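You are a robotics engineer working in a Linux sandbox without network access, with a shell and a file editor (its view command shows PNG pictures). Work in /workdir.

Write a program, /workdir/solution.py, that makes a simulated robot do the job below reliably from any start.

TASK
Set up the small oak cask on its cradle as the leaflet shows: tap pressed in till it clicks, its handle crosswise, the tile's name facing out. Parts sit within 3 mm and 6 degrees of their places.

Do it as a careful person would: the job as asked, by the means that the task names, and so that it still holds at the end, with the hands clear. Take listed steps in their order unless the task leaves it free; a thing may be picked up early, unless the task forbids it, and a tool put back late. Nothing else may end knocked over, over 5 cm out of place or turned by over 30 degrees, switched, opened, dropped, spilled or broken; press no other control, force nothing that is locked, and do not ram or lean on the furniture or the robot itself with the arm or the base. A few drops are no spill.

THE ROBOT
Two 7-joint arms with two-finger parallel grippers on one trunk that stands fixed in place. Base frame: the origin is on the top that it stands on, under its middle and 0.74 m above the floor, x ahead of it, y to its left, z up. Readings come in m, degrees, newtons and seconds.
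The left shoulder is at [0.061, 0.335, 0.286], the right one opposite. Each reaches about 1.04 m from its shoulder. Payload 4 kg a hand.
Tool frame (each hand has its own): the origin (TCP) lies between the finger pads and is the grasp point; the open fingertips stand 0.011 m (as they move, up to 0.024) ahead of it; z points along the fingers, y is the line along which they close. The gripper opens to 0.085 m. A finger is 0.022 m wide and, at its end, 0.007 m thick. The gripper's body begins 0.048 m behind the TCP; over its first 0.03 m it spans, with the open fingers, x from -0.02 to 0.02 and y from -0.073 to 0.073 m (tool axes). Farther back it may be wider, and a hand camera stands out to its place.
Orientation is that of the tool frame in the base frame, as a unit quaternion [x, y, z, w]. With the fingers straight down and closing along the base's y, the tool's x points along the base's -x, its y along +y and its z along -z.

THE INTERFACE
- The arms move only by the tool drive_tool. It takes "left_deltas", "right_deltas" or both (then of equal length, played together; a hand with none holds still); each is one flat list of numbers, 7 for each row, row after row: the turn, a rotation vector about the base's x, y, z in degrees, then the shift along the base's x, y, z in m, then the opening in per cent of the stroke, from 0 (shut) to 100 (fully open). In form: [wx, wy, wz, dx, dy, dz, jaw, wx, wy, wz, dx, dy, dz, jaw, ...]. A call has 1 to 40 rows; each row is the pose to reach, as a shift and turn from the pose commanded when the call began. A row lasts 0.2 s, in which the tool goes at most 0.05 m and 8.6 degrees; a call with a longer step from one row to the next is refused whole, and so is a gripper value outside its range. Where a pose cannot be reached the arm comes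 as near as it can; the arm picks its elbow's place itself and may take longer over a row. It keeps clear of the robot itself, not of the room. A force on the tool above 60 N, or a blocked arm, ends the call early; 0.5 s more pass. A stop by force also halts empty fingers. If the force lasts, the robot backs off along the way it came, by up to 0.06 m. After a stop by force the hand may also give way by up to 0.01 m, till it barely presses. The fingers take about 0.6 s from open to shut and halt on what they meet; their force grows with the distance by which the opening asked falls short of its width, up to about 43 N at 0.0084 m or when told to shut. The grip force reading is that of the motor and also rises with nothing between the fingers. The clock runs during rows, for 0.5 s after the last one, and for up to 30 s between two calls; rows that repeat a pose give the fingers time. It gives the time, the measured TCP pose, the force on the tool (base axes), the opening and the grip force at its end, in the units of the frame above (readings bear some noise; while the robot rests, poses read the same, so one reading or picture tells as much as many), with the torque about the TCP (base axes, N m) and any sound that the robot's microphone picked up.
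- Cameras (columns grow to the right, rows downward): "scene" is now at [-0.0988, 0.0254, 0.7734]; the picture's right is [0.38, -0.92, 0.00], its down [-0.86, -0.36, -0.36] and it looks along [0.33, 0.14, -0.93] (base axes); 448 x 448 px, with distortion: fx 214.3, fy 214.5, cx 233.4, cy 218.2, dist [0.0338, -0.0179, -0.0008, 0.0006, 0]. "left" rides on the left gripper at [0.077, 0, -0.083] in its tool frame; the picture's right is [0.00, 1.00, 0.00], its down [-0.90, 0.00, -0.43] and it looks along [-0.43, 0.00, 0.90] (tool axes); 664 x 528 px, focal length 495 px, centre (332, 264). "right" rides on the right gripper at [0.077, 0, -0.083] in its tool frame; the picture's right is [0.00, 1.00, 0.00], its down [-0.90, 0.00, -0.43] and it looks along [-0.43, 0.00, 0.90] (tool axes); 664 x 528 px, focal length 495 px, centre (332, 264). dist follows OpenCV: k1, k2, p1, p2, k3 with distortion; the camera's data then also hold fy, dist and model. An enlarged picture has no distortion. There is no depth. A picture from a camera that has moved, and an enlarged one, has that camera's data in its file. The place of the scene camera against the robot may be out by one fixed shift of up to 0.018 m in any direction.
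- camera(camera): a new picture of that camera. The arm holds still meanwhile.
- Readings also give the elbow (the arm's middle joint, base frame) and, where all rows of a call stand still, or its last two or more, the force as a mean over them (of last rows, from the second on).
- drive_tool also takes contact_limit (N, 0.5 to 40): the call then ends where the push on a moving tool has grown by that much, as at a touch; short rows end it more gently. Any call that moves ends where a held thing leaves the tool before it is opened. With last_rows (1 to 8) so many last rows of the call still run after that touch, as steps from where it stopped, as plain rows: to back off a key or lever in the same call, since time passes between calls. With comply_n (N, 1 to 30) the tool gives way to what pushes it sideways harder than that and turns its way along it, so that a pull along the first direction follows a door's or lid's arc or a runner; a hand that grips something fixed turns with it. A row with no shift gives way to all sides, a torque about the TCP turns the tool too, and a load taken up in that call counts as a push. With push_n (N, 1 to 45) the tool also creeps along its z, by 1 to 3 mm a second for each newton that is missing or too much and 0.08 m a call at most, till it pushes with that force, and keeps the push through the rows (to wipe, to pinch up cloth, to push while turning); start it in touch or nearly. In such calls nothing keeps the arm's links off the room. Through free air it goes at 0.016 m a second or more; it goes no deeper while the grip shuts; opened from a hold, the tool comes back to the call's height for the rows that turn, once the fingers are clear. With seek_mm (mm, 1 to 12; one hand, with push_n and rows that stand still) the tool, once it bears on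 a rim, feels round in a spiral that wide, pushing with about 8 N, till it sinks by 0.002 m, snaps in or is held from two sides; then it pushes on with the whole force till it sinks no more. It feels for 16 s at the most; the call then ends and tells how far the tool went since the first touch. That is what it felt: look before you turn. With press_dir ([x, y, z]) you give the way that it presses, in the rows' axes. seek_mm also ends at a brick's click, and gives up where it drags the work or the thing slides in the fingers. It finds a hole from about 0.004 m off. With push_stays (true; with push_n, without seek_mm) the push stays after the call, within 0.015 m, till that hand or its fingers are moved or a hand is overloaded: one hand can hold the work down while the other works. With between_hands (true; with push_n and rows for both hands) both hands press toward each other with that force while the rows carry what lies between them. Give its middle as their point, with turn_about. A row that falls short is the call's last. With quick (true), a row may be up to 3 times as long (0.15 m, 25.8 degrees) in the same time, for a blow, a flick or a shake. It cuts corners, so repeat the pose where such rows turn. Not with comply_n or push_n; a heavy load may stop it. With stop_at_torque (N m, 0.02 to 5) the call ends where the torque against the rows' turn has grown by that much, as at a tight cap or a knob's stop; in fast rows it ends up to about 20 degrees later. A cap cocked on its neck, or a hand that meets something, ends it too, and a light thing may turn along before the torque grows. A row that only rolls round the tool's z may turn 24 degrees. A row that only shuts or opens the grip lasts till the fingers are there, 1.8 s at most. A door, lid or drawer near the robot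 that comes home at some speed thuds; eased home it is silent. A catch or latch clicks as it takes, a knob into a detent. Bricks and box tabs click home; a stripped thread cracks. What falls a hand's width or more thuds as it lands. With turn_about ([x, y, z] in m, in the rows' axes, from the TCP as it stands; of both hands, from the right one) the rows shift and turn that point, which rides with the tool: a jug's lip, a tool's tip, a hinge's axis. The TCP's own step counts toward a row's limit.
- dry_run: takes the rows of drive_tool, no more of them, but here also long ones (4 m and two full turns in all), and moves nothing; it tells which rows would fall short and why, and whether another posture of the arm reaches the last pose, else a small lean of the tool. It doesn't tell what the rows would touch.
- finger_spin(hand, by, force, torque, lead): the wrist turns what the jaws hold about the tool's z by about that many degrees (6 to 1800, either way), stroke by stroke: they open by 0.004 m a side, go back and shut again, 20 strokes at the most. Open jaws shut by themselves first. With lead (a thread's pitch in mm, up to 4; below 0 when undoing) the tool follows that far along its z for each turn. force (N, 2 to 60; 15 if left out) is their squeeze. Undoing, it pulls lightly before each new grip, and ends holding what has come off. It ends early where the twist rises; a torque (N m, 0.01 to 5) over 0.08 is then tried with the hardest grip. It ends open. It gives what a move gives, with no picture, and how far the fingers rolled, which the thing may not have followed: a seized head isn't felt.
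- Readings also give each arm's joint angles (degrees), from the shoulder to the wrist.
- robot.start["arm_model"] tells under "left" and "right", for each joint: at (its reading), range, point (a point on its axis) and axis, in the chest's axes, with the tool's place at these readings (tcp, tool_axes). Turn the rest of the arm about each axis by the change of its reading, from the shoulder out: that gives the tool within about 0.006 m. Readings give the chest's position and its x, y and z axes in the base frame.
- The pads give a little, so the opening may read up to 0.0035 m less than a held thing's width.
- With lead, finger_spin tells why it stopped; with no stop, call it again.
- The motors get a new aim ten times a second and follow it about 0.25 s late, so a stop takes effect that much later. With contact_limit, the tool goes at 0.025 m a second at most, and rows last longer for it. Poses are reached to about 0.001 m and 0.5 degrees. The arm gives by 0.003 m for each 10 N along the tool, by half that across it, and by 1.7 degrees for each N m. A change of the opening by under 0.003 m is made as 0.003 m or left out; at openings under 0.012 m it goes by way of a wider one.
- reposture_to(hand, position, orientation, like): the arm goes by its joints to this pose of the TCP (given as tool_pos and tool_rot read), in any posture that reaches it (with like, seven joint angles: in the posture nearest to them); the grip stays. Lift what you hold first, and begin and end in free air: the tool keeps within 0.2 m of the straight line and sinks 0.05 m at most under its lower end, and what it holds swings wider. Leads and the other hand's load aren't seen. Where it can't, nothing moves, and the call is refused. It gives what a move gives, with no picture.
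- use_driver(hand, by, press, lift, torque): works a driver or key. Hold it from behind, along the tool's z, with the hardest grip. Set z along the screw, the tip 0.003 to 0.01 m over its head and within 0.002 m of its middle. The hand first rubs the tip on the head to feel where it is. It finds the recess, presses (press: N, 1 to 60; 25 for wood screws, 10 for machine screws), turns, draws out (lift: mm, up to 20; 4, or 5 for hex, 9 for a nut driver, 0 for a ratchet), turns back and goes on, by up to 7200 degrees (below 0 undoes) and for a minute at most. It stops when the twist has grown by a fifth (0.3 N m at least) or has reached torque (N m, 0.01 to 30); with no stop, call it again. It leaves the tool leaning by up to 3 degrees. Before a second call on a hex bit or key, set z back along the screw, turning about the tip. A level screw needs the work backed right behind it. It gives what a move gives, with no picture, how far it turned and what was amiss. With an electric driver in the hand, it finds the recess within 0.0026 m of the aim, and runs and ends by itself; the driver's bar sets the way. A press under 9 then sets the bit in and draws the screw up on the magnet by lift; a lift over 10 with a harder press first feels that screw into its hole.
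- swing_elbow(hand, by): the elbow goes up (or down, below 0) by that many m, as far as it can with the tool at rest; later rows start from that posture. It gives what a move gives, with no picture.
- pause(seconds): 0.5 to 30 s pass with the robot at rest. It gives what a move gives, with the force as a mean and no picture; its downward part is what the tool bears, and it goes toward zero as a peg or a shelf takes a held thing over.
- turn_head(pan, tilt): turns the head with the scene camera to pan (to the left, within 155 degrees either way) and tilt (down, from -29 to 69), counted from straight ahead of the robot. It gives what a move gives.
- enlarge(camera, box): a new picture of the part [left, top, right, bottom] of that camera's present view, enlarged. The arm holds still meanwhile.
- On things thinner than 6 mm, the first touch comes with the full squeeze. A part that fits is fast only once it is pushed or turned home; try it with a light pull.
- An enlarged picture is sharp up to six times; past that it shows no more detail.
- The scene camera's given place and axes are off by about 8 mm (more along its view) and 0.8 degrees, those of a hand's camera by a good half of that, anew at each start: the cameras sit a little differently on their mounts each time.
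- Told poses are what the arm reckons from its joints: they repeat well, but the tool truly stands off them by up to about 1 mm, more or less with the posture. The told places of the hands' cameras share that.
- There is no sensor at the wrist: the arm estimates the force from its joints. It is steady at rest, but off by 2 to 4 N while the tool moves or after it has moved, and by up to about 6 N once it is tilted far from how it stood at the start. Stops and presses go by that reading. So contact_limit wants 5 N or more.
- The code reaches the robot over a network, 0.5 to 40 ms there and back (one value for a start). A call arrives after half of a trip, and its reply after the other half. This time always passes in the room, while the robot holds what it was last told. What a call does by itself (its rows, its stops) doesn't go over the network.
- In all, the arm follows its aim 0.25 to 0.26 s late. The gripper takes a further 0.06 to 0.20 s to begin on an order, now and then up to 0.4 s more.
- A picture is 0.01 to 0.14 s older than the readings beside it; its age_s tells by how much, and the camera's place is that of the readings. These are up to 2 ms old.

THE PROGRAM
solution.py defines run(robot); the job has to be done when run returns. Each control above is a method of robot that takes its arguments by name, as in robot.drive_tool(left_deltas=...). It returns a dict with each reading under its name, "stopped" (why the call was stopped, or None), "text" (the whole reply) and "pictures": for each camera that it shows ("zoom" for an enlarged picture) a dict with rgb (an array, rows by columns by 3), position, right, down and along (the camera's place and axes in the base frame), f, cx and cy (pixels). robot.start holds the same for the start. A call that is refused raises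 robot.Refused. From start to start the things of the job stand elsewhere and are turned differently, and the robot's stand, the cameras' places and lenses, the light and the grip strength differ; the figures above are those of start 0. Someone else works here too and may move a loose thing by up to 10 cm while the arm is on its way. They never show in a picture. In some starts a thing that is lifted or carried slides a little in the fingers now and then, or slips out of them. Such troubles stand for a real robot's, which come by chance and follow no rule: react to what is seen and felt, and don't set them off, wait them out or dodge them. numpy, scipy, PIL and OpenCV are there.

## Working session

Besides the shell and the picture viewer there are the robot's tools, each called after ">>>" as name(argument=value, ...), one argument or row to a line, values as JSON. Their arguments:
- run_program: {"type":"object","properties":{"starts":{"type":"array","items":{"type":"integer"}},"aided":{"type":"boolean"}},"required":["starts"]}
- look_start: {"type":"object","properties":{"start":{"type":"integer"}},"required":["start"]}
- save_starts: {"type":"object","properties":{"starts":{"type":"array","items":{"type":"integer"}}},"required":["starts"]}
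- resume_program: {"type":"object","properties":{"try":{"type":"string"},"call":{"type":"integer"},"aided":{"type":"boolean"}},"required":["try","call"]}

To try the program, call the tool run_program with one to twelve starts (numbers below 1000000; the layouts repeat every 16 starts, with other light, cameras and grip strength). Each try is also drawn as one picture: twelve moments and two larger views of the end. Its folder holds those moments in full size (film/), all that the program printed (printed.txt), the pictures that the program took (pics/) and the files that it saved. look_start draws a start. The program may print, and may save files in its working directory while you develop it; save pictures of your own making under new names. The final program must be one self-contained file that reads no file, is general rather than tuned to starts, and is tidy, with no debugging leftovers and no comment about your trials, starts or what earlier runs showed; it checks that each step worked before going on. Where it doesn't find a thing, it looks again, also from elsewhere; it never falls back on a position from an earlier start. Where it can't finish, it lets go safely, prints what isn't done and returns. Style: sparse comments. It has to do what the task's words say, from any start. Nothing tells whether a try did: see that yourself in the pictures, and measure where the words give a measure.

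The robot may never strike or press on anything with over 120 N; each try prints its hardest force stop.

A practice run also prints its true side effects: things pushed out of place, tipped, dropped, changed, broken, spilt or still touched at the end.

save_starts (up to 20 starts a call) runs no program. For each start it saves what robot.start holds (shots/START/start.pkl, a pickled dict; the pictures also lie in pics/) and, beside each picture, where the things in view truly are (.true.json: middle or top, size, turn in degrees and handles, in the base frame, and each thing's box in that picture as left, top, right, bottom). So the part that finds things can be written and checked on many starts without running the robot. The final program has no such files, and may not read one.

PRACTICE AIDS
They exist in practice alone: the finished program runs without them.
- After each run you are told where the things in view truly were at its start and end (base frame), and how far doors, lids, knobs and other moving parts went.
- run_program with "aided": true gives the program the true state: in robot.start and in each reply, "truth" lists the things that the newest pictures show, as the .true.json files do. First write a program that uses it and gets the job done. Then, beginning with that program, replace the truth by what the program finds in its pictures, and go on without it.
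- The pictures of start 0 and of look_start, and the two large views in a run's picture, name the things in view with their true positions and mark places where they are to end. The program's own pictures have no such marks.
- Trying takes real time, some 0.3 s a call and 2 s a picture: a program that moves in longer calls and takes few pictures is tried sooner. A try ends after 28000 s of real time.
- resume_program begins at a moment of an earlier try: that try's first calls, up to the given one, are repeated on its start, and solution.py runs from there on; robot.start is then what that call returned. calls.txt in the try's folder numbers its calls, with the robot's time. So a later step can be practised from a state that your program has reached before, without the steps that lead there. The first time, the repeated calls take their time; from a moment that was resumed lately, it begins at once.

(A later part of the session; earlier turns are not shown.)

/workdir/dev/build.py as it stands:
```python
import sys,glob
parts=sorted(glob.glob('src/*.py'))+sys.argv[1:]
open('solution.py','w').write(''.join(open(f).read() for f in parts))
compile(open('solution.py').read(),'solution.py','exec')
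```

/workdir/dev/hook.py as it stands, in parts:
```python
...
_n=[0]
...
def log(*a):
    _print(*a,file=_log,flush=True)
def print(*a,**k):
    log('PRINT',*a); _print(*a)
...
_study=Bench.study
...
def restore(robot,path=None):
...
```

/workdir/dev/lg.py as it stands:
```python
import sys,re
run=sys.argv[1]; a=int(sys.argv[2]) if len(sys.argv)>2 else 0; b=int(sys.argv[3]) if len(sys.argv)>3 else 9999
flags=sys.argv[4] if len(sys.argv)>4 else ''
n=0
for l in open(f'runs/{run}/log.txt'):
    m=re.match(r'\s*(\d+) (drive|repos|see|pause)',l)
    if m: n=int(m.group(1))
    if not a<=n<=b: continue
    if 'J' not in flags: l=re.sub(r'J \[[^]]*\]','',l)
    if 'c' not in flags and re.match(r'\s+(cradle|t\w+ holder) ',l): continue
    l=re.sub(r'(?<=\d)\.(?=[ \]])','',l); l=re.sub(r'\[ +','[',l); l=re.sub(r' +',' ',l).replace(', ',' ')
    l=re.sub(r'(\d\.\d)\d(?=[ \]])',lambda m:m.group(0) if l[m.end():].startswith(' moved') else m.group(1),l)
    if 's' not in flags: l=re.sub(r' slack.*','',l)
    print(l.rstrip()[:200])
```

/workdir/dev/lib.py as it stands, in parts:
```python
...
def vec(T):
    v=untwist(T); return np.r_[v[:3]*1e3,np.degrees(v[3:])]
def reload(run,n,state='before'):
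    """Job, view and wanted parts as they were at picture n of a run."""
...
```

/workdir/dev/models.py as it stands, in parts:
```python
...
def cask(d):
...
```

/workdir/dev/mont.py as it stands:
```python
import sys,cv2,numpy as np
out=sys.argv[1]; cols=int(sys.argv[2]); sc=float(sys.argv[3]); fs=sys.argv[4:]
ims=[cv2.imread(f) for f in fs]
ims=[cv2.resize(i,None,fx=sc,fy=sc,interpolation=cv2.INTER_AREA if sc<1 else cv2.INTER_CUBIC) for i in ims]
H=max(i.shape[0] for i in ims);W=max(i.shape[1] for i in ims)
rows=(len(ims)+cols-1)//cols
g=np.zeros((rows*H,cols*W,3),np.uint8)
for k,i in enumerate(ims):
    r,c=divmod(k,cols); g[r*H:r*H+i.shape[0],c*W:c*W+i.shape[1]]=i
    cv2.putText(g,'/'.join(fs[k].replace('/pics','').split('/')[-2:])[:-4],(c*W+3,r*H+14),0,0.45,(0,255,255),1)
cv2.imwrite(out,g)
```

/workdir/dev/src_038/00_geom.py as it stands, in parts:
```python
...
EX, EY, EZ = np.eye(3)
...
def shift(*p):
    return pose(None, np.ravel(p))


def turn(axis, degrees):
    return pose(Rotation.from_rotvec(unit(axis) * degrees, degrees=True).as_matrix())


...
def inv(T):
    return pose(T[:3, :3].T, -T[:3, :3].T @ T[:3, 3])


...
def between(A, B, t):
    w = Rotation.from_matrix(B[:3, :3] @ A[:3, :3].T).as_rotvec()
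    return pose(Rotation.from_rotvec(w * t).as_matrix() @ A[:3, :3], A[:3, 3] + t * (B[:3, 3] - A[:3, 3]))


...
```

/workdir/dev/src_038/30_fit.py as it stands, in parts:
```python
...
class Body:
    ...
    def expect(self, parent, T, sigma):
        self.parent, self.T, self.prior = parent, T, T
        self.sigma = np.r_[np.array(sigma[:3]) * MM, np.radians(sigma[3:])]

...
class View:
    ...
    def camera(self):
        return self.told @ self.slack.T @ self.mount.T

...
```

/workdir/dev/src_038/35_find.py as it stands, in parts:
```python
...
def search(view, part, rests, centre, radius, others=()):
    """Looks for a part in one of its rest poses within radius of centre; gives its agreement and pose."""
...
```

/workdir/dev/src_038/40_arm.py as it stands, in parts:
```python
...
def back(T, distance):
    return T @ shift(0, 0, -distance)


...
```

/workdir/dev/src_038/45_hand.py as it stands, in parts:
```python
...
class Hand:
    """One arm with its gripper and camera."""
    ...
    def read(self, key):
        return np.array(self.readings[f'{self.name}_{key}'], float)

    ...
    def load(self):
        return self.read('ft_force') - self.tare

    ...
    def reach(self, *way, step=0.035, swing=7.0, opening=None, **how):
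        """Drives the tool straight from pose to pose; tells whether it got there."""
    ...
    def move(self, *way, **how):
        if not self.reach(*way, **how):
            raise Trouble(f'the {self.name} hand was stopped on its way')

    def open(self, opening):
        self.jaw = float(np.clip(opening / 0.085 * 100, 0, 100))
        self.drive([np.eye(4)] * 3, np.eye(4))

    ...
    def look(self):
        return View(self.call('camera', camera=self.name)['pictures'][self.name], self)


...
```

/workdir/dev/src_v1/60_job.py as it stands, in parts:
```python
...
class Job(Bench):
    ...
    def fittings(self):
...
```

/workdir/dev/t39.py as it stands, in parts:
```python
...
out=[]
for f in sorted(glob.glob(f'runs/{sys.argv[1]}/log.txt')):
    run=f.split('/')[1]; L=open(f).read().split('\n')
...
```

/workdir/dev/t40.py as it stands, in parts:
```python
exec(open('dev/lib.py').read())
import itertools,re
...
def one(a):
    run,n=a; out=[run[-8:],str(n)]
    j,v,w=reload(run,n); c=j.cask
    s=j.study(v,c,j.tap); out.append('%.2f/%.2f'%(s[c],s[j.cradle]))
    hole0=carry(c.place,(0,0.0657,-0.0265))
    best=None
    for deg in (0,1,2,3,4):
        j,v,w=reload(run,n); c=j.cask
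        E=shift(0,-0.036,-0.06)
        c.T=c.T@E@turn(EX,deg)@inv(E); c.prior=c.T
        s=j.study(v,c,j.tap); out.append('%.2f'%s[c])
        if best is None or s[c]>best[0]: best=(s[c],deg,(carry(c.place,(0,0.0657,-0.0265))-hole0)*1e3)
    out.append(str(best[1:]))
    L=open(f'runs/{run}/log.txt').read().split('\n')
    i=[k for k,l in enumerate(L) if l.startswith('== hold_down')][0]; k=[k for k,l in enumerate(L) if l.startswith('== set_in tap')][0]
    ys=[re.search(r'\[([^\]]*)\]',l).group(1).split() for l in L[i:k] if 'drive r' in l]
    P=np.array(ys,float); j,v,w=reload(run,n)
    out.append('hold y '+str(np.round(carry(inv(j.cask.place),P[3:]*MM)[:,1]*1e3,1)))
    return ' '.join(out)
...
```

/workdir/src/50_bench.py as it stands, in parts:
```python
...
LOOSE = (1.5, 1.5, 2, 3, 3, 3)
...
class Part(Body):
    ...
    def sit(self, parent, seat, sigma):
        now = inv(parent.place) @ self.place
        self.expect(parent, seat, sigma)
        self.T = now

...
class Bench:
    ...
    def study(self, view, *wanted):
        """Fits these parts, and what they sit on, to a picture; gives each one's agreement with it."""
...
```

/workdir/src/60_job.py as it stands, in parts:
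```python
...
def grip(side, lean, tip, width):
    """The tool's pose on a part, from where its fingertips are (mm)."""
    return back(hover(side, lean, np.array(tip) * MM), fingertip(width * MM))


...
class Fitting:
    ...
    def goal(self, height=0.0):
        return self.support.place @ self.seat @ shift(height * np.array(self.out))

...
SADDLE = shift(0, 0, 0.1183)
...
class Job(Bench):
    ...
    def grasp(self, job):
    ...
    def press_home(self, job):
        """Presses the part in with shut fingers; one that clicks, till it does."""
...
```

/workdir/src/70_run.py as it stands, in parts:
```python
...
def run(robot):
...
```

View /workdir/dev/m.png

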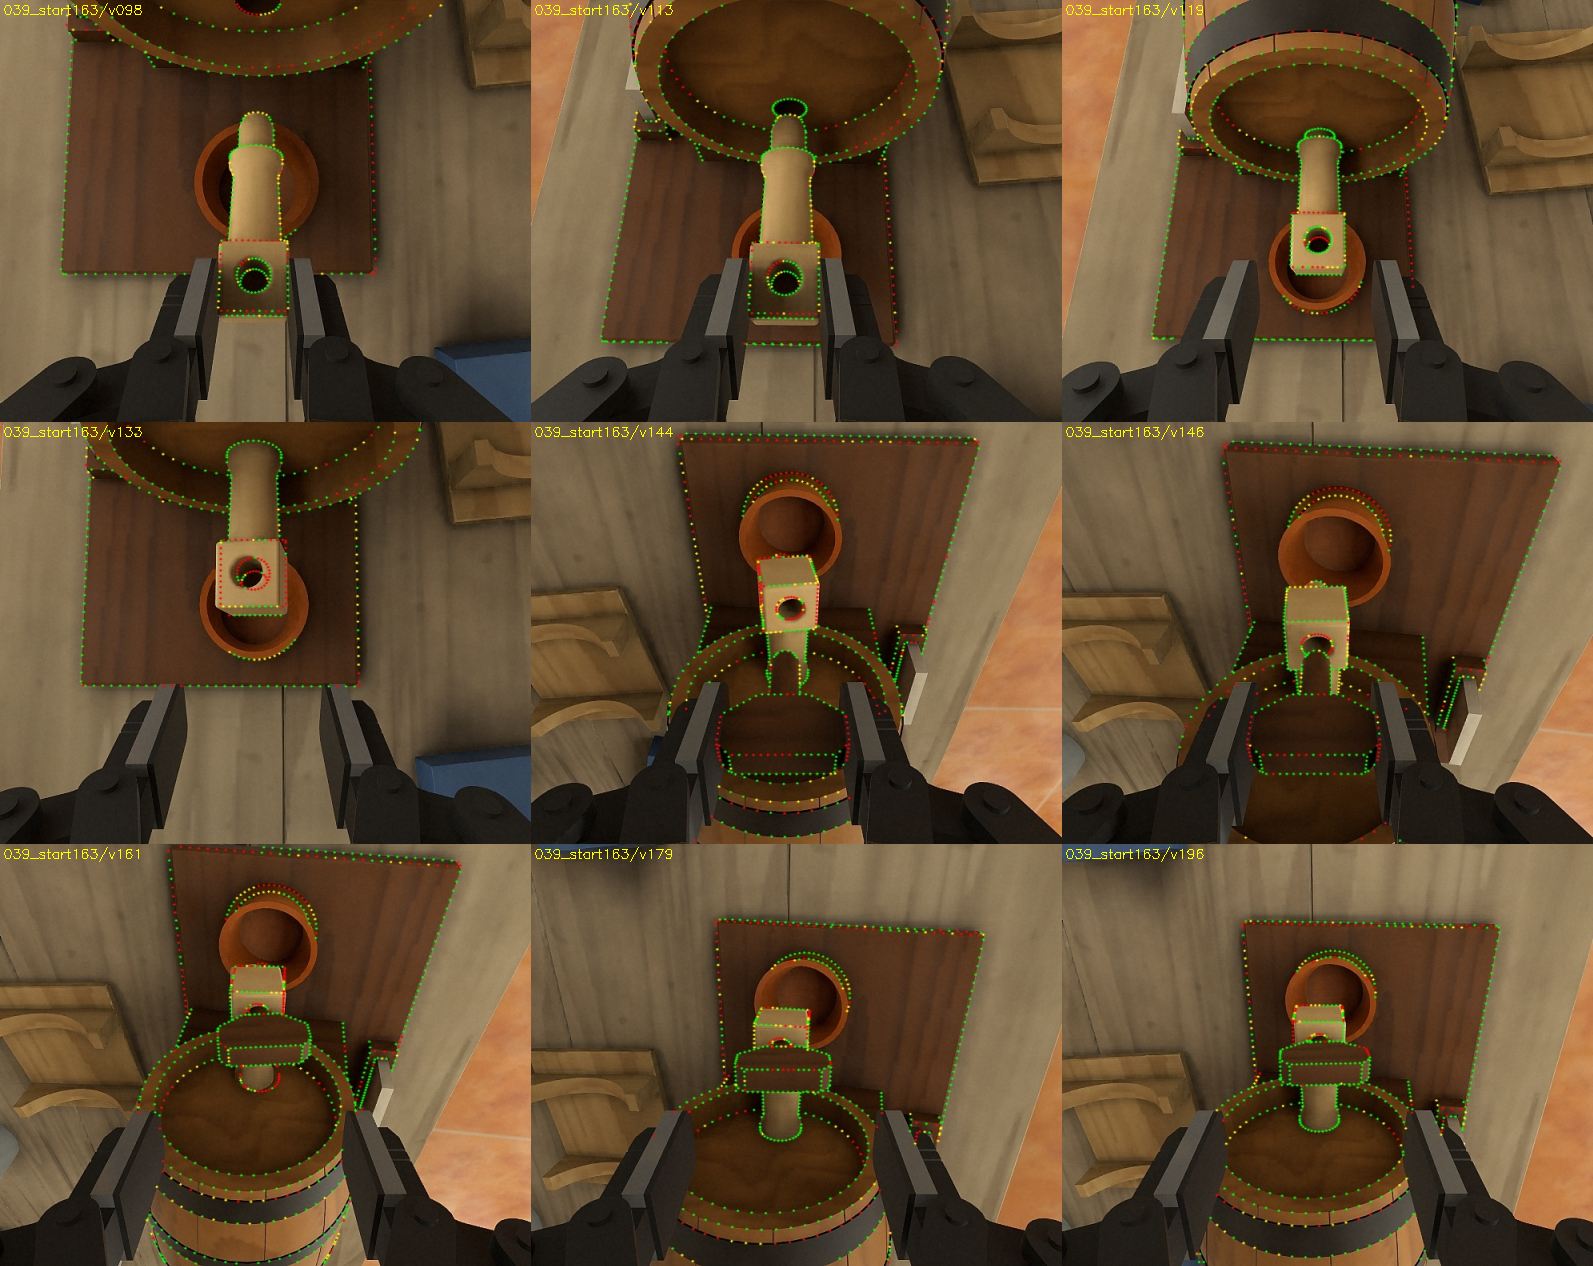

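```bash
cd /workdir && cat > dev/t41.py <<'E'
exec(open('dev/lib.py').read())
import itertools,re
from multiprocessing import Pool
def one(run):
    L=open(f'runs/{run}/log.txt').read().split('\n')
    ii=[k for k,l in enumerate(L) if l.startswith('== press_home tap')]
    if not ii: return run
    i=ii[0]; k=next(k for k in range(i,len(L)) if ' see ' in L[k]); n=int(L[k].split()[0])
    pre=[l for l in L[:i] if l.startswith('      tap ') and 'seat' in l][-1].split('seat')[1]
    rows=[]
    for l in L[i:k]:
        if 'drive l' in l:
            P=np.array(re.search(r'\[([^\]]*)\]',l).group(1).split(),float); F=np.array(eval(re.search(r'F (\[[^\]]*\])',l).group(1)))
            rows.append((P,F,'snap' in l))
    s=[m for m,r in enumerate(rows) if r[2]]; s=s[0] if s else -3
    out=[run[-3:],'pre',str(np.round(np.array(pre.strip(' []').split(),float),1)),'drift',str(np.round((rows[s-1][0]-rows[1][0])[[0,2]],1)),str(np.round((rows[s][0]-rows[1][0])[[0,2]],1)),'F',str(np.round(rows[s][1]-rows[1][1]))]
    j,v,w=reload(run,n); t=j.tap
    t.expect(j.cask,j.fittings[t].seat,(0.7,0.7,0.4,8.5,1.5,1.5))
    sc=j.study(v,t); out.append('tap %.2f roll %.1f cask %.1f'%(sc[t],vec(inv(t.prior)@t.T)[3],vec(inv(SADDLE)@j.cask.T)[4]))
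    return re.sub(r'\s+',' ',' '.join(out))
runs=[f.split('/')[1] for f in sorted(glob.glob(f'runs/{sys.argv[1]}/log.txt'))]
print('\n'.join(Pool(4).map(one,runs)))
E
python3 dev/t41.py '03[689]*'
```

```text
128 pre [-1.7 -0.2 -1. 0.8 -1.1 0.1] drift [2.1 1.2] [0.3 1.7] F [-3. 27. 3.] tap 0.81 roll 0.5 cask -1.1
129 pre [-1.8 0.3 -1.1 -0.6 -1.1 -0.4] drift [0.8 0.9] [-0.1 2.5] F [-3. 33. 6.] tap 0.79 roll -0.1 cask -0.9
130 pre [-2.2 0.1 -0.2 0.6 -1.2 -0.1] drift [2.6 1.4] [0.5 1.5] F [-5. 35. -1.] tap 0.68 roll 0.1 cask -0.5
131 pre [-1.8 -0.1 -2.9 -2.2 -2.2 0. ] drift [1.9 0.1] [0.3 1.6] F [-2. 39. 3.] tap 0.72 roll -0.5 cask 0.2
132 pre [-1.5 0.5 -3.2 -1.1 -1.6 -0.7] drift [1.3 2. ] [0.2 2.5] F [-7. 34. -0.] tap 0.75 roll -0.4 cask 0.2
133 pre [-1.5 -0. -3.1 0.1 -0.9 -0.1] drift [3.5 2.2] [0.8 2.6] F [-9. 42. 2.] tap 0.76 roll 0.6 cask -0.5
134 pre [-1.2 0.4 -1.6 -0.8 -1.3 -0.4] drift [-0.4 3. ] [-1.4 1.8] F [-1. 26. -2.] tap 0.78 roll 0.1 cask 0.4
135 pre [-1.8 -0. -0.8 0.1 -0.2 0.3] drift [ 3.6 -1.2] [ 2.1 -0.6] F [-6. 33. 5.] tap 0.80 roll -0.1 cask -0.2
136 pre [-1.6 0.7 -1.3 -2.2 -1.5 -0.9] drift [-0.5 -0.3] [-0.7 2.3] F [ 0. 29. 8.] tap 0.75 roll -1.5 cask 1.0
137 pre [-1.1 -0.1 -2.1 -0.1 -1.5 0.3] drift [2.3 0.2] [1.2 1.1] F [-3. 29. 5.] tap 0.91 roll -0.2 cask 0.1
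138 pre [-1. 0.2 -3.2 -2.4 -1.2 -0. ] drift [3.4 0.6] [0.9 2.6] F [-8. 35. 10.] tap 0.81 roll -0.7 cask 0.2
139 pre [-1.6 0. -3.2 -0.8 -1.8 -0. ] drift [4.4 1.6] [4.1 1.3] F [-10. 39. 8.] tap 0.62 roll 0.4 cask 0.5
140 pre [-1.9 0.1 -1.3 -0.3 -1.3 -0.3] drift [2.7 1.5] [0.6 2. ] F [-4. 41. 5.] tap 0.83 roll 0.1 cask -0.0
141 pre [-1.2 0.2 -2. -0.3 -1.5 -0.2] drift [ 3.7 -0.2] [2. 1.1] F [-4. 30. 6.] tap 0.82 roll 0.1 cask -0.1
142 pre [-1.5 0.6 -3.6 -2.2 -1.6 -0.8] drift [ 1.2 -0.5] [0.2 0.5] F [-3. 22. 3.] tap 0.78 roll -1.3 cask 0.9
143 pre [-1.4 0.4 -3.4 -1.8 -2.3 -0.5] drift [1.9 0.6] [0.5 1.7] F [-9. 44. 5.] tap 0.73 roll -0.2 cask 0.1
038_start144
145 pre [-0.9 -0.3 -1.8 0.5 -1.4 0.3] drift [2.4 2.6] [1.2 3.4] F [-3. 26. 1.] tap 0.93 roll 0.5 cask -0.7
146 pre [-1.6 0.2 -0.8 0. -1.1 -0.3] drift [ 2.5 -1.1] [0.4 1.4] F [-5. 34. 6.] tap 0.81 roll 0.4 cask -0.5
147 pre [-0.1 1. 1.8 -1. -0.5 -0.4] drift [3. 2.1] [ 1.3 -0.1] F [-3. 34. -7.] tap 0.72 roll -0.6 cask 0.3
148 pre [-1.7 0.2 -3. -0.4 -1.7 -0.5] drift [ 2.5 -0.1] [2. 1.4] F [-5. 34. 3.] tap 0.80 roll 0.5 cask -0.2
149 pre [-1.4 0.4 -3.2 0.3 -1. -0.2] drift [2. 0.4] [0.7 2. ] F [-6. 40. 6.] tap 0.78 roll 1.0 cask -0.8
150 pre [-1.1 -0. -2.1 -0.6 -1.4 0.2] drift [ 2.4 -1. ] [1.4 0.4] F [-2. 36. 4.] tap 0.90 roll -0.1 cask 0.1
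151 pre [-1.6 0. -2. -1.1 0. 0.2] drift [2.5 0.8] [0.9 2.5] F [-6. 30. 4.] tap 0.82 roll 0.1 cask -0.2
152 pre [-1.6 0.5 -1.5 -2. -1.4 -0.6] drift [0.2 0.7] [0.2 2.6] F [-1. 29. 6.] tap 0.82 roll -1.2 cask 1.0
153 pre [-1.7 0.3 -1.7 -0.7 -1.2 -0.4] drift [1.9 1.8] [0.1 2.9] F [-4. 37. 4.] tap 0.88 roll -0.4 cask 0.0
154 pre [-2.1 -0. -0.6 0.3 -0.2 -0.1] drift [4.4 1.6] [3.4 2.1] F [-5. 30. 4.] tap 0.81 roll 1.0 cask -1.0
155 pre [-1.7 0.1 -3.1 -0.7 -1.4 -0.3] drift [3.2 1.2] [2.5 1.6] F [-5. 36. 5.] tap 0.79 roll -0.1 cask 0.2
156 pre [-1.9 0.1 -1.2 0.3 -1.1 -0.4] drift [1. 0.7] [-0.5 2.7] F [-4. 34. 6.] tap 0.91 roll 0.5 cask -0.7
157 pre [-0.9 0.1 -2.2 0.4 -1.5 -0.2] drift [1.2 0.5] [0. 0.] F [-1. 31. -0.] tap 0.88 roll 0.5 cask -0.4
158 pre [-1.4 -0.2 -3.7 0.3 -0.6 0.4] drift [3.5 3.3] [1.1 3.6] F [-4. 39. 0.] tap 0.78 roll 1.7 cask -0.5
159 pre [-1.2 0.4 -4. -0.5 -1.5 -0.4] drift [ 2.2 -1. ] [1. 0.] F [-3. 26. 2.] tap 0.79 roll -0.1 cask 0.2
160 pre [-2.1 0.3 -0.9 -0.4 -1.3 -0.5] drift [2.4 0.9] [0.7 1.7] F [-3. 40. 5.] tap 0.72 roll -0.2 cask -0.2
161 pre [-0.5 0.2 -2.6 -0.6 -1.8 -0.4] drift [1.5 1.5] [0.5 3.2] F [-5. 34. 6.] tap 0.88 roll -0.1 cask 0.1
162 pre [-0.5 0.3 -2.3 -0.9 -1.6 -0.4] drift [ 1.6 -0.6] [0.1 1.4] F [-4. 39. 6.] tap 0.88 roll -0.3 cask 0.1
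163 pre [-4.2 -0.2 -4.5 -0.6 -2.2 0.2] drift [2.9 4.2] [0.9 2.8] F [-5. 41. -6.] tap 0.56 roll -0.2 cask 0.3
```

```bash
cd /workdir && grep -n "== centre_cask" runs/039_start157/log.txt | head; python3 dev/lg.py 039_start157 155 215 c | cut -c1-150
```

```text
240:== centre_cask  146
313:== centre_cask  195
382:== centre_cask  240
451:== centre_cask  285
616:== centre_cask  382
 155 repos l [283.9 20.1 289.2] F [1.1 -2.4 0.4] [1.6 -1.1 0.9] w 0.0 g 47.1
 156 drive l [284.9 20.8 222.7] F [-1.7 -2.1 -0.7] [1.6 -1.0 0.9] w 0.0 g 47.8
157 see l
 cradle 0.81 moved [-0.2 -0.1 0 -0.0 0.0 -0.1]
 cask 0.77 moved [-0.3 -0.3 0.2 -0.0 -0.7 0.0] seat [0.1 -3.1 0.0 -0.5 0.0 0.0]
 158 drive l [284 20 183.9] F [0.0 -1.6 1.6] [1.7 -1.0 0.8] w 0.0 g 47.4
 159 drive l [284.6 27.8 185.7] F [-1.0 -7.1 2.5] [1.6 -1.1 0.8] w 0.0 g 48.8
 160 drive l [285 20.5 183.5] F [-0.9 -1.5 0.2] [1.7 -1.0 0.9] w 0.0 g 47.1
== inspect cask 160
 161 drive l [285 20.5 183.5] F [-0.7 -1.4 0.3] [1.7 -1.0 0.8] w 85.1 g 0.1
 162 drive l [285.2 19.9 291.6] F [-0.3 -1.3 -0.3] [1.6 -1.0 0.8] w 85.1 g 0.1
 163 repos l [405.3 170.2 289.7] F [-0.6 -2.2 1.0] [1.7 -1.1 1.0] w 85.1 g 0.1
164 see l
 cradle 0.90 moved [-0.6 -0.2 -0 -0.0 0.0 0.2]
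 cask 0.98 moved [-0.4 0.0 -0.2 0.0 0.8 0.0] seat [0.2 -2.9 -0.2 -0.4 0.8 -0.1]
 165 drive l [405 170 289.9] F [-0.6 -2.1 1.0] [1.6 -1.1 0.9] w 0.0 g 43.3
 166 repos l [283.2 20.3 289.8] F [-0.3 -1.5 -0.1] [1.6 -1.0 0.8] w 0.0 g 43.6
 167 drive l [283.7 19.9 222.4] F [-0.4 -2.1 0.5] [1.6 -1.1 0.8] w 0.0 g 43.7
168 see l
 cradle 0.82 moved [0.6 0.0 0 -0.0 0.0 -0.2]
 cask 0.78 moved [0.5 -0.0 0.2 0.0 -0.8 -0 ] seat [0.2 -3.0 0.0 -0.4 0.0 0.0]
 169 drive l [284.2 19.7 184 ] F [-0.3 -1.3 0.8] [1.5 -1.0 0.9] w 0.0 g 43.8
 170 drive l [284.4 27.5 185.4] F [-0.2 -6.4 1.3] [1.5 -1.0 0.8] w 0.0 g 49.1
 171 drive l [283.3 20 183.4] F [-0.5 -2.3 1.0] [1.6 -0.9 0.8] w 0.0 g 43.7
== inspect cask 171
 172 drive l [283.6 19.8 183.3] F [-0.6 -2.1 1.4] [1.6 -1.0 0.8] w 85.1 g 0.0
 173 drive l [283.9 19.9 291 ] F [0.0 -0.1 -2.2] [1.6 -1.1 0.8] w 85.1 g 0.0
 174 repos l [405.6 170.4 289.7] F [0.7 -1.0 -1.5] [1.5 -1.0 0.8] w 85.1 g 0.1
175 see l
 cradle 0.89 moved [-0.1 0.5 -0 -0.0 0.0 0.1]
 cask 0.99 moved [-0.1 0.6 -0.2 -0 0.7 -0.0] seat [0.2 -2.9 -0.2 -0.4 0.7 -0.2 ]
 176 drive l [405.4 170.3 289.7] F [0.9 -1.0 -1.5] [1.6 -1.0 0.9] w 0.0 g 43.3
 177 repos l [284 20.4 289.8] F [0.8 -1.9 -0.2] [1.5 -1.0 0.8] w 0.0 g 43.0
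 178 drive l [284.1 21.1 222.5] F [0.2 -1.0 -0.2] [1.5 -1.0 0.8] w 0.0 g 43.2
179 see l
 cradle 0.77 moved [0.1 -0.2 -0 -0.0 0 -0.1]
 cask 0.79 moved [0.0 -0.3 0.2 -0.0 -0.7 0.0] seat [0.1 -3.0 0.0 -0.4 0 -0 ]
 180 drive l [284 21.3 183.8] F [-0.3 -2.4 0.0] [1.5 -0.9 0.8] w 0.0 g 43.4
 181 drive l [284.1 27.7 185.6] F [0.3 -7.2 1.3] [1.5 -0.9 0.8] w 0.0 g 48.2
 182 drive l [283.8 21.3 183.1] F [-0.5 -1.9 0.8] [1.5 -1.0 0.8] w 0.0 g 43.1
== inspect cask 182
 183 drive l [283.8 21.4 183.1] F [-0.6 -2.1 0.6] [1.5 -1.0 0.8] w 85.1 g 0.0
 184 drive l [283.5 21.9 290.7] F [-0.3 -1.5 0.6] [1.5 -0.9 0.9] w 85.1 g 0.0
 185 repos l [405.5 170.1 289.8] F [-0.9 -0.6 -1.3] [1.5 -1.0 0.9] w 85.1 g 0.1
186 see l
 cradle 0.89 moved [-0.2 0.4 -0 -0.0 0.0 0.1]
 cask 0.99 moved [-0.0 0.6 -0.2 0.0 0.6 -0.0] seat [0.2 -2.8 -0.2 -0.4 0.6 -0.1]
 187 drive l [405.4 170 289.7] F [-0.8 -0.5 -1.2] [1.5 -0.9 0.8] w 0.0 g 47.2
 188 repos l [283.6 20.4 289.8] F [0.0 -0.7 -0.2] [1.4 -1.0 1.0] w 0.0 g 47.3
 189 drive l [284.2 21.4 222.9] F [0.4 -1.9 0.9] [1.5 -1.0 0.8] w 0.0 g 47.5
190 see l
 cradle 0.75 moved [0.0 -0.3 -0 -0.0 0.0 -0.1]
 cask 0.80 moved [0.0 -0.6 0.1 0.0 -0.6 0.0] seat [0.1 -3.2 -0 -0.4 0 0.0]
 191 drive l [284.2 21.2 183.6] F [0.0 -0.8 -1.5] [1.5 -1.0 0.8] w 0.0 g 47.0
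 192 drive l [284.9 27.7 185.6] F [-0.2 -7.0 0.3] [1.5 -1.0 0.8] w 0.0 g 48.6
 193 drive l [284.6 21.8 183.7] F [0.1 -2.5 -0.6] [1.4 -1.0 0.8] w 0.0 g 47.4
!! TROUBLE in centre_cask the cask is off the middle of the cradle
PRINT Trying again: the cask is off the middle of the cradle.
== recover 193
 194 drive l [284.2 21.7 291.1] F [-1.5 -0.6 -0.3] [1.5 -1.0 0.8] w 0.0 g 47.2
 195 repos l [359.1 640.5 299.9] F [-0.5 -0.9 0.6] [1.5 -1.0 0.8] w 0.0 g 47.4
== centre_cask 195
== inspect cask 195
 196 drive l [360 639.8 300 ] F [-0.1 -0.7 0.6] [1.5 -1.0 0.8] w 85.1 g 0.1
 197 repos l [405.4 170.4 290.3] F [-1.4 -0.7 0.9] [1.4 -0.9 0.9] w 85.1 g 0.0
198 see l
 cradle 0.89 moved [0.2 0.8 0 0 0.0 0.3]
 cask 0.97 moved [0.3 0.8 -0.1 0.0 0.7 0.1] seat [0.2 -3.2 -0.1 -0.3 0.7 -0.1]
 199 drive l [405.3 170.1 289.5] F [-1.1 -0.8 0.6] [1.4 -1.0 0.7] w 0.0 g 47.1
 200 repos l [284.5 21 290.4] F [-0.1 -2.6 0.6] [1.4 -1.0 0.8] w 0.0 g 47.2
 201 drive l [284.6 21 222.5] F [0.4 -0.4 -0.2] [1.4 -1.0 0.8] w 0.0 g 47.6
202 see l
 cradle 0.83 moved [0.2 -0.9 -0 -0.0 0 -0.3]
 cask 0.79 moved [0.1 -0.8 0.1 -0.0 -0.7 -0.1] seat [0.0 -3.0 0.0 -0.4 -0 0.0]
 203 drive l [284.4 21.6 183.1] F [-0.3 -0.8 1.2] [1.5 -1.0 0.7] w 0.0 g 46.8
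 204 drive l [284.1 28.2 185 ] F [-0.6 -5.6 2.4] [1.5 -1.1 0.8] w 0.0 g 48.5
 205 drive l [284.9 21.8 182.8] F [-0.7 -1.2 0.4] [1.5 -1.0 0.7] w 0.0 g 47.8
== inspect cask 205
 206 drive l [284.6 21.6 182.8] F [-1.0 -1.1 0.0] [1.4 -0.9 0.8] w 85.1 g 0.1
 207 drive l [284.3 21.9 290.7] F [0.1 -1.8 -0.4] [1.5 -1.0 0.8] w 85.1 g 0.1
 208 repos l [406.1 170.5 289.7] F [-0.2 -1.1 -0.9] [1.5 -1.0 0.8] w 85.1 g 0.1
209 see l
 cradle 0.89 moved [-0.6 0.4 -0 -0.0 0.0 0.1]
 cask 0.99 moved [-0.4 0.7 -0.2 -0.0 0.7 -0.0] seat [0.2 -2.8 -0.2 -0.4 0.7 -0.1]
 210 drive l [405.9 170.4 289.6] F [-0.2 -1.1 -0.9] [1.4 -1.0 0.8] w 0.0 g 47.4
 211 repos l [283.8 20.7 289.6] F [0.0 -1.7 -0.3] [1.4 -1.0 0.7] w 0.0 g 47.7
 212 drive l [283.8 21.5 222.6] F [1.0 -0.5 2.1] [1.5 -1.1 0.8] w 0.0 g 47.6
213 see l
 cradle 0.77 moved [0.4 -0.3 -0 -0.0 0.0 -0.1 ]
 cask 0.79 moved [0.3 -0.5 0.2 0.0 -0.3 0.1 ] seat [0.1 -3.0 -0.0 -0.3 0.3 0.0]
 214 drive l [284.7 21.2 183.7] F [0.1 -1.5 0.2] [1.5 -0.9 0.9] w 0.0 g 46.9
 215 drive l [284.5 27.6 185.3] F [0.3 -6.6 0.8] [1.4 -0.9 0.8] w 0.0 g 48.6
```

```bash
cd /workdir && cat > dev/e40.py <<'E'

def run(robot):
    j=restore(robot,'/workdir/runs/039_start163/c133.pkl'); job=j.fittings[j.tap]; hand=j.left
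    def measure():
        v=hand.look(); res=[]
        for roll in (-16,-8,0,8,16):
            j.cask.T=j.cask.prior@shift(0,j.cask.T[1,3],0)
            j.tap.expect(j.cask,job.seat@turn(EX,roll),(0.7,0.7,0.4,8,1.5,1.5))
            res.append((_study(j,v,j.tap)[j.tap],j.tap.T))
        print('rolls',[(round(s,2),round(vec(inv(job.seat)@T)[3],1)) for s,T in res])
        j.tap.expect(j.cask,max(res,key=itemgetter(0))[1],(0.7,0.7,0.4,3,1.5,1.5)); j.study(v,j.tap)
    measure()
    j.grasp(job)
    start=hand.place; goal=job.goal()@inv(j.tap.T)
    for t in (0.25,0.5,0.75,1,1.2):
        hand.reach(between(start,goal,t),step=0.002,swing=1)
        print(t,hand.read('torque'),hand.read('ft_force'),vec(inv(start)@hand.place))
    j.tap.sit(j.cask,job.seat,LOOSE)
    hand.open(job.grip.release); hand.move(back(hand.place,0.04),step=0.012)
    measure()
E
python3 dev/build.py dev/hook.py dev/e40.py; grep -n "^13[23] " runs/039_start163/calls.txt | cut -c1-100; sed -n 131,135p runs/039_start163/calls.txt | cut -c1-100
```

```text
132:132 266.9 s drive_tool
133:133 266.9 s camera
131 265.3 s drive_tool
132 266.9 s drive_tool
133 266.9 s camera
134 269.6 s drive_tool
135 277.4 s reposture_to
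```

>>> resume_program(
  try="039_start163",
  call=133,
)

```text
start 163: the program ran to its end; ended at 300 s after 17 calls; force stops 0; side effects: wc cask is still touched; picture: runs/040_start163/film.png
truly, at the start (base frame, m): cask cradle middle [0.356, 0.203, 0.042], turned 90.0 degrees; name tile middle [0.201, -0.063, 0.034], turned 73.0 degrees; drip cup middle [0.34, -0.105, 0.015], turned 111.0 degrees; small oak cask middle [0.164, 0.154, 0.074], turned -173.0 degrees; tap handle middle [0.196, 0.492, 0.032], turned 96.0 degrees; cask bung middle [0.19, 0.546, 0.031], turned 96.0 degrees; wooden tap middle [0.204, 0.409, 0.028], turned -174.0 degrees; tile holder middle [0.21, -0.035, 0.012], turned 73.0 degrees; cask chock middle [0.164, 0.154, 0.02], turned 97.0 degrees; tap holder middle [0.198, 0.472, 0.012], turned 96.0 degrees
truly, at the end (base frame, m): cask cradle middle [0.356, 0.201, 0.042], turned 90.0 degrees; name tile middle [0.424, 0.168, 0.034], turned 90.0 degrees; drip cup middle [0.336, 0.285, 0.027], turned 110.0 degrees; small oak cask middle [0.335, 0.167, 0.118], turned 180.0 degrees; tap handle middle [0.194, 0.491, 0.032], turned 96.0 degrees; cask bung middle [0.188, 0.546, 0.031], turned 96.0 degrees; wooden tap middle [0.334, 0.256, 0.084], turned 180.0 degrees; cask chock middle [0.166, 0.152, 0.02], turned 96.0 degrees; tap holder middle [0.196, 0.471, 0.012], turned 96.0 degrees; tile holder middle [0.21, -0.035, 0.012], turned 73.0 degrees; cask leaflet middle [-0.1, 0.302, 0.133], turned 90.0 degrees
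rolls [(np.float64(0.79), np.float64(-13.6)), (np.float64(0.81), np.float64(-9.9)), (np.float64(0.58), np.float64(-2.4)), (np.float64(0.57), np.float64(5.9)), (np.float64(0.54), np.float64(18.1))]
0.25 [-0.19  0.81  0.2 ] [2.1 0.9 1. ] [ 0.15 -0.37  0.12 -1.   -0.06  0.43]
0.5 [-0.08  1.33  0.25] [ 3.2 -2.6  2.9] [ 0.54 -1.36  0.6  -3.64  0.    0.88]
0.75 [-0.14  1.37  0.39] [ 3.7 -2.7  2.8] [ 0.82 -2.2   0.22 -7.42 -0.38  2.31]
1 [-0.11  1.27  0.61] [ 3.9 -2.6  3. ] [ 0.74 -3.05 -0.02 -9.37 -0.68  3.33]
1.2 [-0.09  1.28  0.51] [ 2.7 -1.6  6.4] [  0.85  -3.48  -0.3  -11.24  -0.64   3.49]
rolls [(np.float64(0.89), np.float64(-13.4)), (np.float64(0.88), np.float64(-9.4)), (np.float64(0.88), np.float64(-4.7)), (np.float64(0.39), np.float64(6.6)), (np.float64(0.35), np.float64(16.0))]
```

```bash
cd /workdir && R=runs/040_start163; cat $R/log.txt | cut -c1-200 | grep -v "^ *cradle"; ls $R/pics | head; python3 dev/mont.py dev/m.png 2 1 $(ls $R/v*.jpg)
```

```text
PRINT rolls [(np.float64(0.79), np.float64(-13.6)), (np.float64(0.81), np.float64(-9.9)), (np.float64(0.58), np.float64(-2.4)), (np.float64(0.57), np.float64(5.9)), (np.float64(0.54), np.float64(18.1)
134 see l slack [ 0.01 -0.12 -1.34  0.05  0.02 -0.  ]
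      cask 0.92 moved [-0.04  0.04 -0.01 -0.06  2.94 -0.07] seat [-0.28 -1.7  -0.03 -0.08  0.98  0.01]
      tap 0.82 moved [-0.06 -1.21 -0.42 -3.47 -0.34 -0.23] seat [-0.05  0.01 -0.08 -0.52 -0.3  -0.12]
== plan tap 134
   plan: side 94.0 90.0 lean 20.0 roll 0.0
  135 drive l [336.1 341.2 290.2] F [-0.4, -0.2, 0.1] [2.8, -0.3, 41.4] w 44.4 g 0.1 J [-87  17 -69 110 -13  74 112]   
  136 repos l [348.7 307.8 289.9] F [-0.7, 1.4, 0.0] [2.5, -0.1, 41.3] w 44.4 g 0.1 J [-14   9  -1 104 -17  82 -73]   
  137 drive l [348.6 308.3 151.4] F [-0.5, 1.9, 0.6] [2.4, 0.0, 41.3] w 44.4 g 0.0 J [-14  22  -1 118 -20  57 -65]   
138 see l slack [-0.03  0.15 -0.22 -0.06 -0.02 -0.01]
      cask 0.81 moved [-0.09  0.16 -0.21 -0.17 -0.29  0.03] seat [ 0.03 -0.28 -0.23 -0.26  0.69  0.07]
      tap 0.95 moved [ 0.64 -0.08 -0.19  0.64  0.2  -0.06] seat [ 0.66 -0.16  0.28 -0.18  0.08 -0.19]
  139 drive l [345.2 302.8 137.9] F [-0.2, 1.4, 0.6] [2.5, 0.0, 41.3] w 44.4 g 0.1 J [-14  23  -1 120 -20  54 -64]   
  140 drive l [339.1 290.7 104.8] F [-1.3, 1.4, 0.2] [2.5, 0.1, 41.2] w 44.4 g 0.1 J [-13  26  -2 124 -23  46 -62]   
141 see l slack [-0.11  0.46 -0.47 -0.1   0.01  0.03]
      cask 0.56 moved [-0.05  0.19  0.1   0.19  0.14 -0.05] seat [ 0.1   0.17 -0.12 -0.07  0.82 -0.03]
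      tap 0.90 moved [-0.22 -0.13  0.34 -0.09 -0.1   0.07] seat [ 0.72 -0.19  0.16 -0.13 -0.21 -0.1 ]
  142 drive l [338.8 290.8 105.2] F [-2.3, 2.2, 0.4] [2.4, 0.1, 41.2] w 23.9 g 56.7 J [-13  26  -2 125 -23  46 -62]   
  143 drive l [338.4 290.9 105.1] F [2.1, 0.9, 1.0] [2.3, 0.0, 41.4] w 23.9 g 56.6 J [-14  25  -3 126 -24  45 -61]   
PRINT 0.25 [-0.19  0.81  0.2 ] [2.1 0.9 1. ] [ 0.15 -0.37  0.12 -1.   -0.06  0.43]
  144 drive l [337.3 291.1 104.7] F [3.2, -2.6, 2.9] [1.8, 0.2, 41.3] w 25.3 g 56.2 J [-15  24  -3 128 -26  42 -59]   
PRINT 0.5 [-0.08  1.33  0.25] [ 3.2 -2.6  2.9] [ 0.54 -1.36  0.6  -3.64  0.    0.88]
  145 drive l [336.5 291.5 105.1] F [3.7, -2.7, 2.8] [1.1, 0.0, 41.4] w 26.5 g 56.7 J [-17  22  -5 131 -29  37 -54]   
PRINT 0.75 [-0.14  1.37  0.39] [ 3.7 -2.7  2.8] [ 0.82 -2.2   0.22 -7.42 -0.38  2.31]
  146 drive l [335.7 291.5 105.5] F [3.9, -2.6, 3.0] [1.0, 0.2, 41.4] w 27.1 g 57.0 J [-20  21  -7 133 -31  35 -50]   
PRINT 1 [-0.11  1.27  0.61] [ 3.9 -2.6  3. ] [ 0.74 -3.05 -0.02 -9.37 -0.68  3.33]
  147 drive l [335.3 291.7 105.8] F [2.7, -1.6, 6.4] [0.8, 0.4, 41.4] w 28.1 g 56.9 J [-21  20  -8 135 -33  33 -47]   
PRINT 1.2 [-0.09  1.28  0.51] [ 2.7 -1.6  6.4] [  0.85  -3.48  -0.3  -11.24  -0.64   3.49]
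  148 drive l [335.7 292.5 105.3] F [-0.6, 0.8, -0.7] [1.1, 0.5, 41.2] w 37.3 g 0.0 J [-24  20 -10 137 -36  30 -42]   
  149 drive l [333.7 306.2 142.6] F [-0.4, 1.3, -1.1] [1.1, 0.6, 41.2] w 37.3 g 0.2 J [-24  13  -6 134 -31  40 -46]   
PRINT rolls [(np.float64(0.89), np.float64(-13.4)), (np.float64(0.88), np.float64(-9.4)), (np.float64(0.88), np.float64(-4.7)), (np.float64(0.39), np.float64(6.6)), (np.float64(0.35), np.float64(16.0)
150 see l slack [ 0.04  0.35 -0.34 -0.07  0.01  0.  ]
      cask 0.62 moved [ 0.02 -0.19 -0.03 -0.01 -1.73  0.03] seat [-0.03  0.44 -0.06 -0.06 -1.73  0.02]
      tap 0.86 moved [ 0.49  0.73  0.14  2.75 -0.61 -0.08] seat [ 0.29 -0.02  0.02  1.02 -0.59 -0.12]
163_left.json
163_left.png
164_left.json
164_left.png
169_left.json
169_left.png
172_left.json
172_left.png
182_left.json
182_left.png
```

View /workdir/dev/m.png

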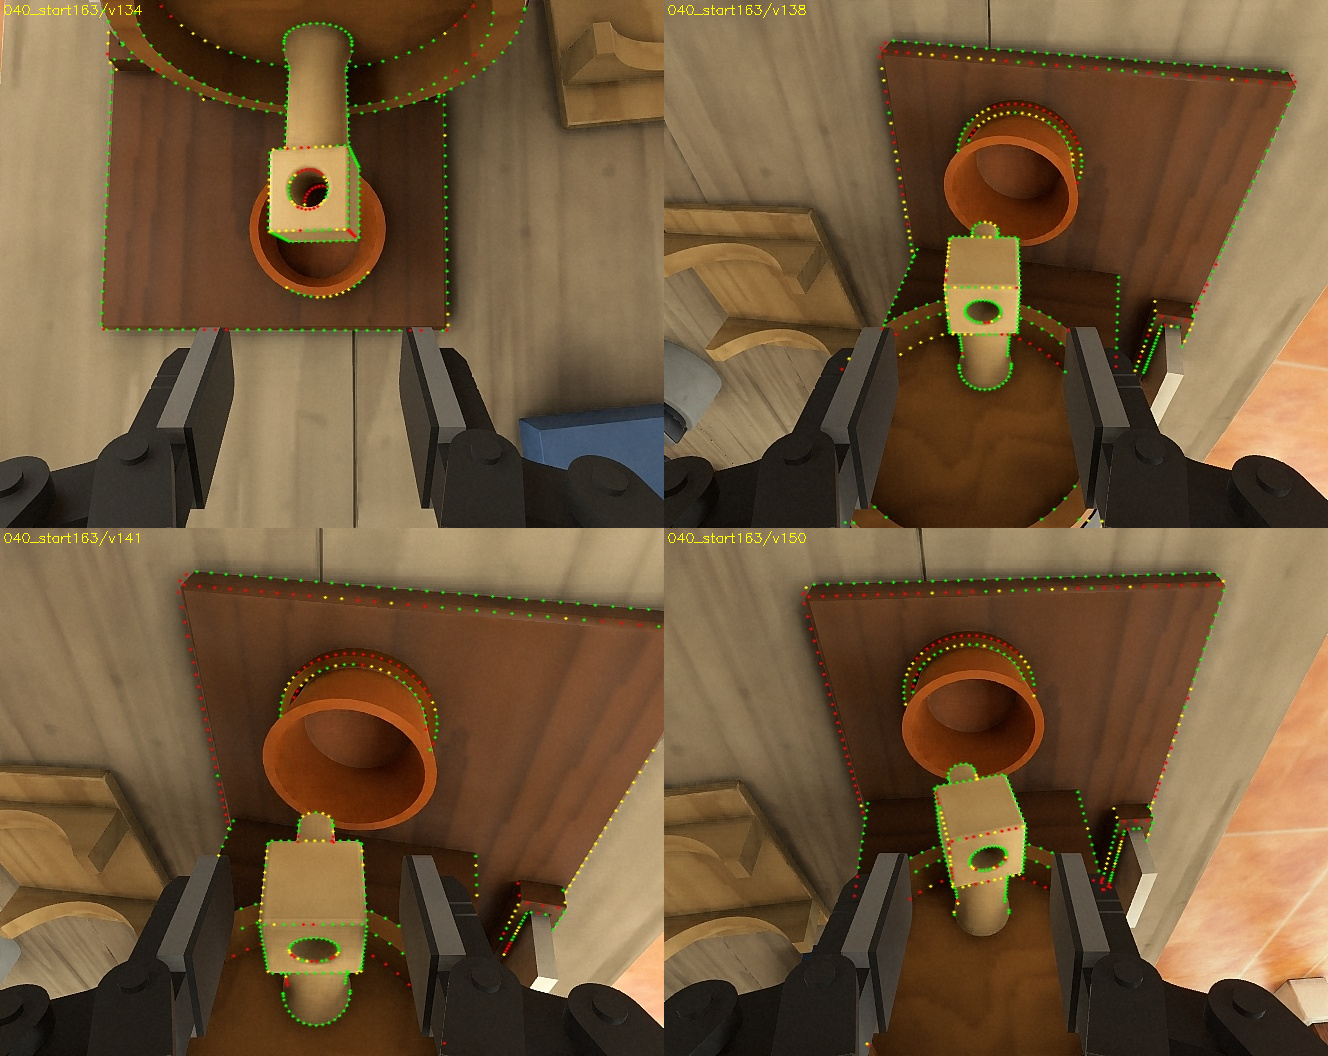

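```bash
cd /workdir && cat > dev/e41.py <<'E'

def at_picture(robot,run,c,n):
    j=restore(robot,f'/workdir/runs/{run}/c{c:03d}.pkl'); s=pickle.load(open(f'/workdir/runs/{run}/s{n:03d}.pkl','rb')); _n[0]=n
    by={p.name:p for p in (*j.parts,j.left,j.right)}
    for p in j.parts:
        d=s['after'][p.name]
        for k in('T','prior','sigma'): setattr(p,k,d[k])
        p.parent=d['parent'] and by[d['parent']]
    for h in (j.left,j.right): h.bias=s['told'][h.name][1]
    j.readings['left_aim']=j.left.read('tool_pos'); j.left.jaw=j.left.width/0.085*100
    return j
E
cat > dev/e42.py <<'E'

def run(robot):
    j=at_picture(robot,'039_start163',96,119); job=j.fittings[j.tap]; hand=j.left
    call=Hand.call
    def spy(self,control,**a):
        r=call(self,control,**a)
        if control=='drive_tool':
            print(_n[0],r['left_torque'],r['left_ft_force'])
            cv2.imwrite(f'w{_n[0]:03d}.jpg',robot.camera(camera='left')['pictures']['left']['rgb'][100:460,182:482,2::-1])
        return r
    Hand.call=spy
    j.press_home(job)
E
python3 dev/build.py dev/hook.py dev/e41.py dev/e42.py
```

```text
(no output)
```

>>> resume_program(
  try="039_start163",
  call=119,
)

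```text
start 163: the program ran to its end; ended at 267 s after 27 calls; force stops 0; side effects: wc cask is still touched; picture: runs/041_start163/film.png
truly, at the start (base frame, m): cask cradle middle [0.356, 0.203, 0.042], turned 90.0 degrees; name tile middle [0.201, -0.063, 0.034], turned 73.0 degrees; drip cup middle [0.34, -0.105, 0.015], turned 111.0 degrees; small oak cask middle [0.164, 0.154, 0.074], turned -173.0 degrees; tap handle middle [0.196, 0.492, 0.032], turned 96.0 degrees; cask bung middle [0.19, 0.546, 0.031], turned 96.0 degrees; wooden tap middle [0.204, 0.409, 0.028], turned -174.0 degrees; tile holder middle [0.21, -0.035, 0.012], turned 73.0 degrees; cask chock middle [0.164, 0.154, 0.02], turned 97.0 degrees; tap holder middle [0.198, 0.472, 0.012], turned 96.0 degrees
truly, at the end (base frame, m): cask cradle middle [0.357, 0.2, 0.042], turned 90.0 degrees; name tile middle [0.425, 0.167, 0.034], turned 89.0 degrees; drip cup middle [0.337, 0.284, 0.027], turned 110.0 degrees; small oak cask middle [0.336, 0.166, 0.118], turned 180.0 degrees; tap handle middle [0.194, 0.491, 0.032], turned 96.0 degrees; cask bung middle [0.188, 0.546, 0.031], turned 96.0 degrees; wooden tap middle [0.335, 0.255, 0.083], turned 180.0 degrees; tap holder middle [0.196, 0.471, 0.012], turned 96.0 degrees; cask chock middle [0.166, 0.152, 0.02], turned 96.0 degrees; cask leaflet middle [-0.1, 0.302, 0.133], turned 90.0 degrees
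120 [0.16, -0.01, 0.03] [0.3, 0.8, 1.3]
121 [-0.18, -0.42, 0.16] [-1.4, 1.6, -0.4]
122 [0.03, -0.35, 0.18] [-2.0, 8.3, 2.1]
123 [0.01, -0.15, 0.23] [-0.8, 6.0, 0.1]
124 [0.13, -0.13, 0.05] [-2.1, 17.4, -1.0]
125 [0.34, -0.2, 0.12] [-1.7, 23.2, -1.3]
126 [0.23, -0.15, 0.26] [-1.7, 28.0, -1.1]
127 [0.34, -0.35, 0.14] [-1.0, 35.1, -1.3]
128 [0.66, 0.06, -0.04] [-5.0, 40.7, -2.8]
129 [0.23, 0.01, -0.08] [0.2, 21.8, 0.4]
130 [0.0, -0.12, 0.13] [0.4, 3.9, -1.2]
131 [-0.11, -0.35, 0.04] [-1.4, 0.3, -1.2]
132 [-0.11, -0.34, 0.06] [-1.2, 0.1, -1.4]
```

```bash
cd /workdir && R=runs/041_start163; python3 dev/mont.py dev/m.png 5 1 $R/w12[0-9].jpg $R/w13[0-2].jpg; python3 dev/lg.py 041_start163 0 200
```

```text
== press_home tap 119
 120 drive l [336.5 341 130.2] F [0.3 0.8 1.3] [-0.3 -1.3 42.1] w 0.0 g 45.9
PRINT 120 [0.1 -0.0 0.0] [0.3 0.8 1.3]
 121 drive l [335.9 326.1 103.1] F [-1.4 1.6 -0.4] [-0.3 -1.3 42.1] w 0.0 g 45.2
PRINT 121 [-0.1 -0.4 0.1] [-1.4 1.6 -0.4]
 122 drive l [337.2 321.3 104.6] F [-2.0 8.3 2.1] [-0.4 -1.2 42.0] w 0.0 g 46.9
PRINT 122 [0.0 -0.3 0.1] [-2.0 8.3 2.1]
 123 drive l [336.8 319 105.3] [333.9 142.3 187.6] F [-0.8 6.0 0.1] [0.1 -1.3 43.2] w 0.0 g 47.0
PRINT 123 [0.0 -0.1 0.2] [-0.8 6.0 0.1]
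 124 drive l [338.3 318.1 105.1] [333.9 142.3 187.5] F [-2.1 17.4 -1.0] [0.8 -2.3 43.5] w 0.0 g 46.6
PRINT 124 [0.1 -0.1 0.0] [-2.1 17.4 -1.0]
 125 drive l [338.4 317.7 105.2] [333.8 142.3 187.4] F [-1.7 23.2 -1.3] [-0.3 -7.5 45.0] w 0.0 g 46.8
PRINT 125 [0.3 -0.2 0.1] [-1.7 23.2 -1.3]
 126 drive l [339.5 317.4 105.4] [333.8 142.3 187.3] F [-1.7 28.0 -1.1] [-1.7 -14.8 47.2] w 0.0 g 46.2
PRINT 126 [0.2 -0.1 0.2] [-1.7 28.0 -1.1]
 127 drive l [340.1 316.8 105.5] [333.8 142.4 187.2] F [-1.0 35.1 -1.3] [0.2 -18.3 45.1] w 0.0 g 46.0
PRINT 127 [0.3 -0.3 0.1] [-1.0 35.1 -1.3]
 128 drive l [337.7 315.8 105 ] [334.1 144.1 187.2] F [-5.0 40.7 -2.8] [0.0 -22.7 46.8] w 0.0 g 46.7 heard: snap
PRINT 128 [0.6 0.0 -0.0] [-5.0 40.7 -2.8]
 129 drive l [337.4 316.1 104.3] [334.3 143.6 187.6] F [0.2 21.8 0.4] [3.9 -5.9 39.4] w 0.0 g 46.7
PRINT 129 [0.2 0.0 -0.0] [0.2 21.8 0.4]
 130 drive l [335.7 316.8 104.2] [334 143.5 187.5] F [0.4 3.9 -1.2] [3.4 -0.9 42.1] w 0.0 g 46.9
PRINT 130 [0.0 -0.1 0.1] [0.4 3.9 -1.2]
 131 drive l [335.6 340.9 129.8] F [-1.4 0.3 -1.2] [3.3 -0.8 42.2] w 0.0 g 46.2
PRINT 131 [-0.1 -0.3 0.0] [-1.4 0.3 -1.2]
 132 drive l [335.4 340.9 129.3] F [-1.2 0.1 -1.4] [3.3 -0.7 42.0] w 44.4 g 0.0
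PRINT 132 [-0.1 -0.3 0.0] [-1.2 0.1 -1.4]
133 see l
 cask 0.88 moved [-0.3 -1.1 0.0 0.4 2.3 -0.1] seat [-0.2 -1.4 -0.0 0.0 2.5 -0.0]
 tap 0.80 moved [0.9 -0.0 1.0 -5.8 1.5 0.0] seat [0.0 0.9 0.0 -3.5 1.0 0.2]
```

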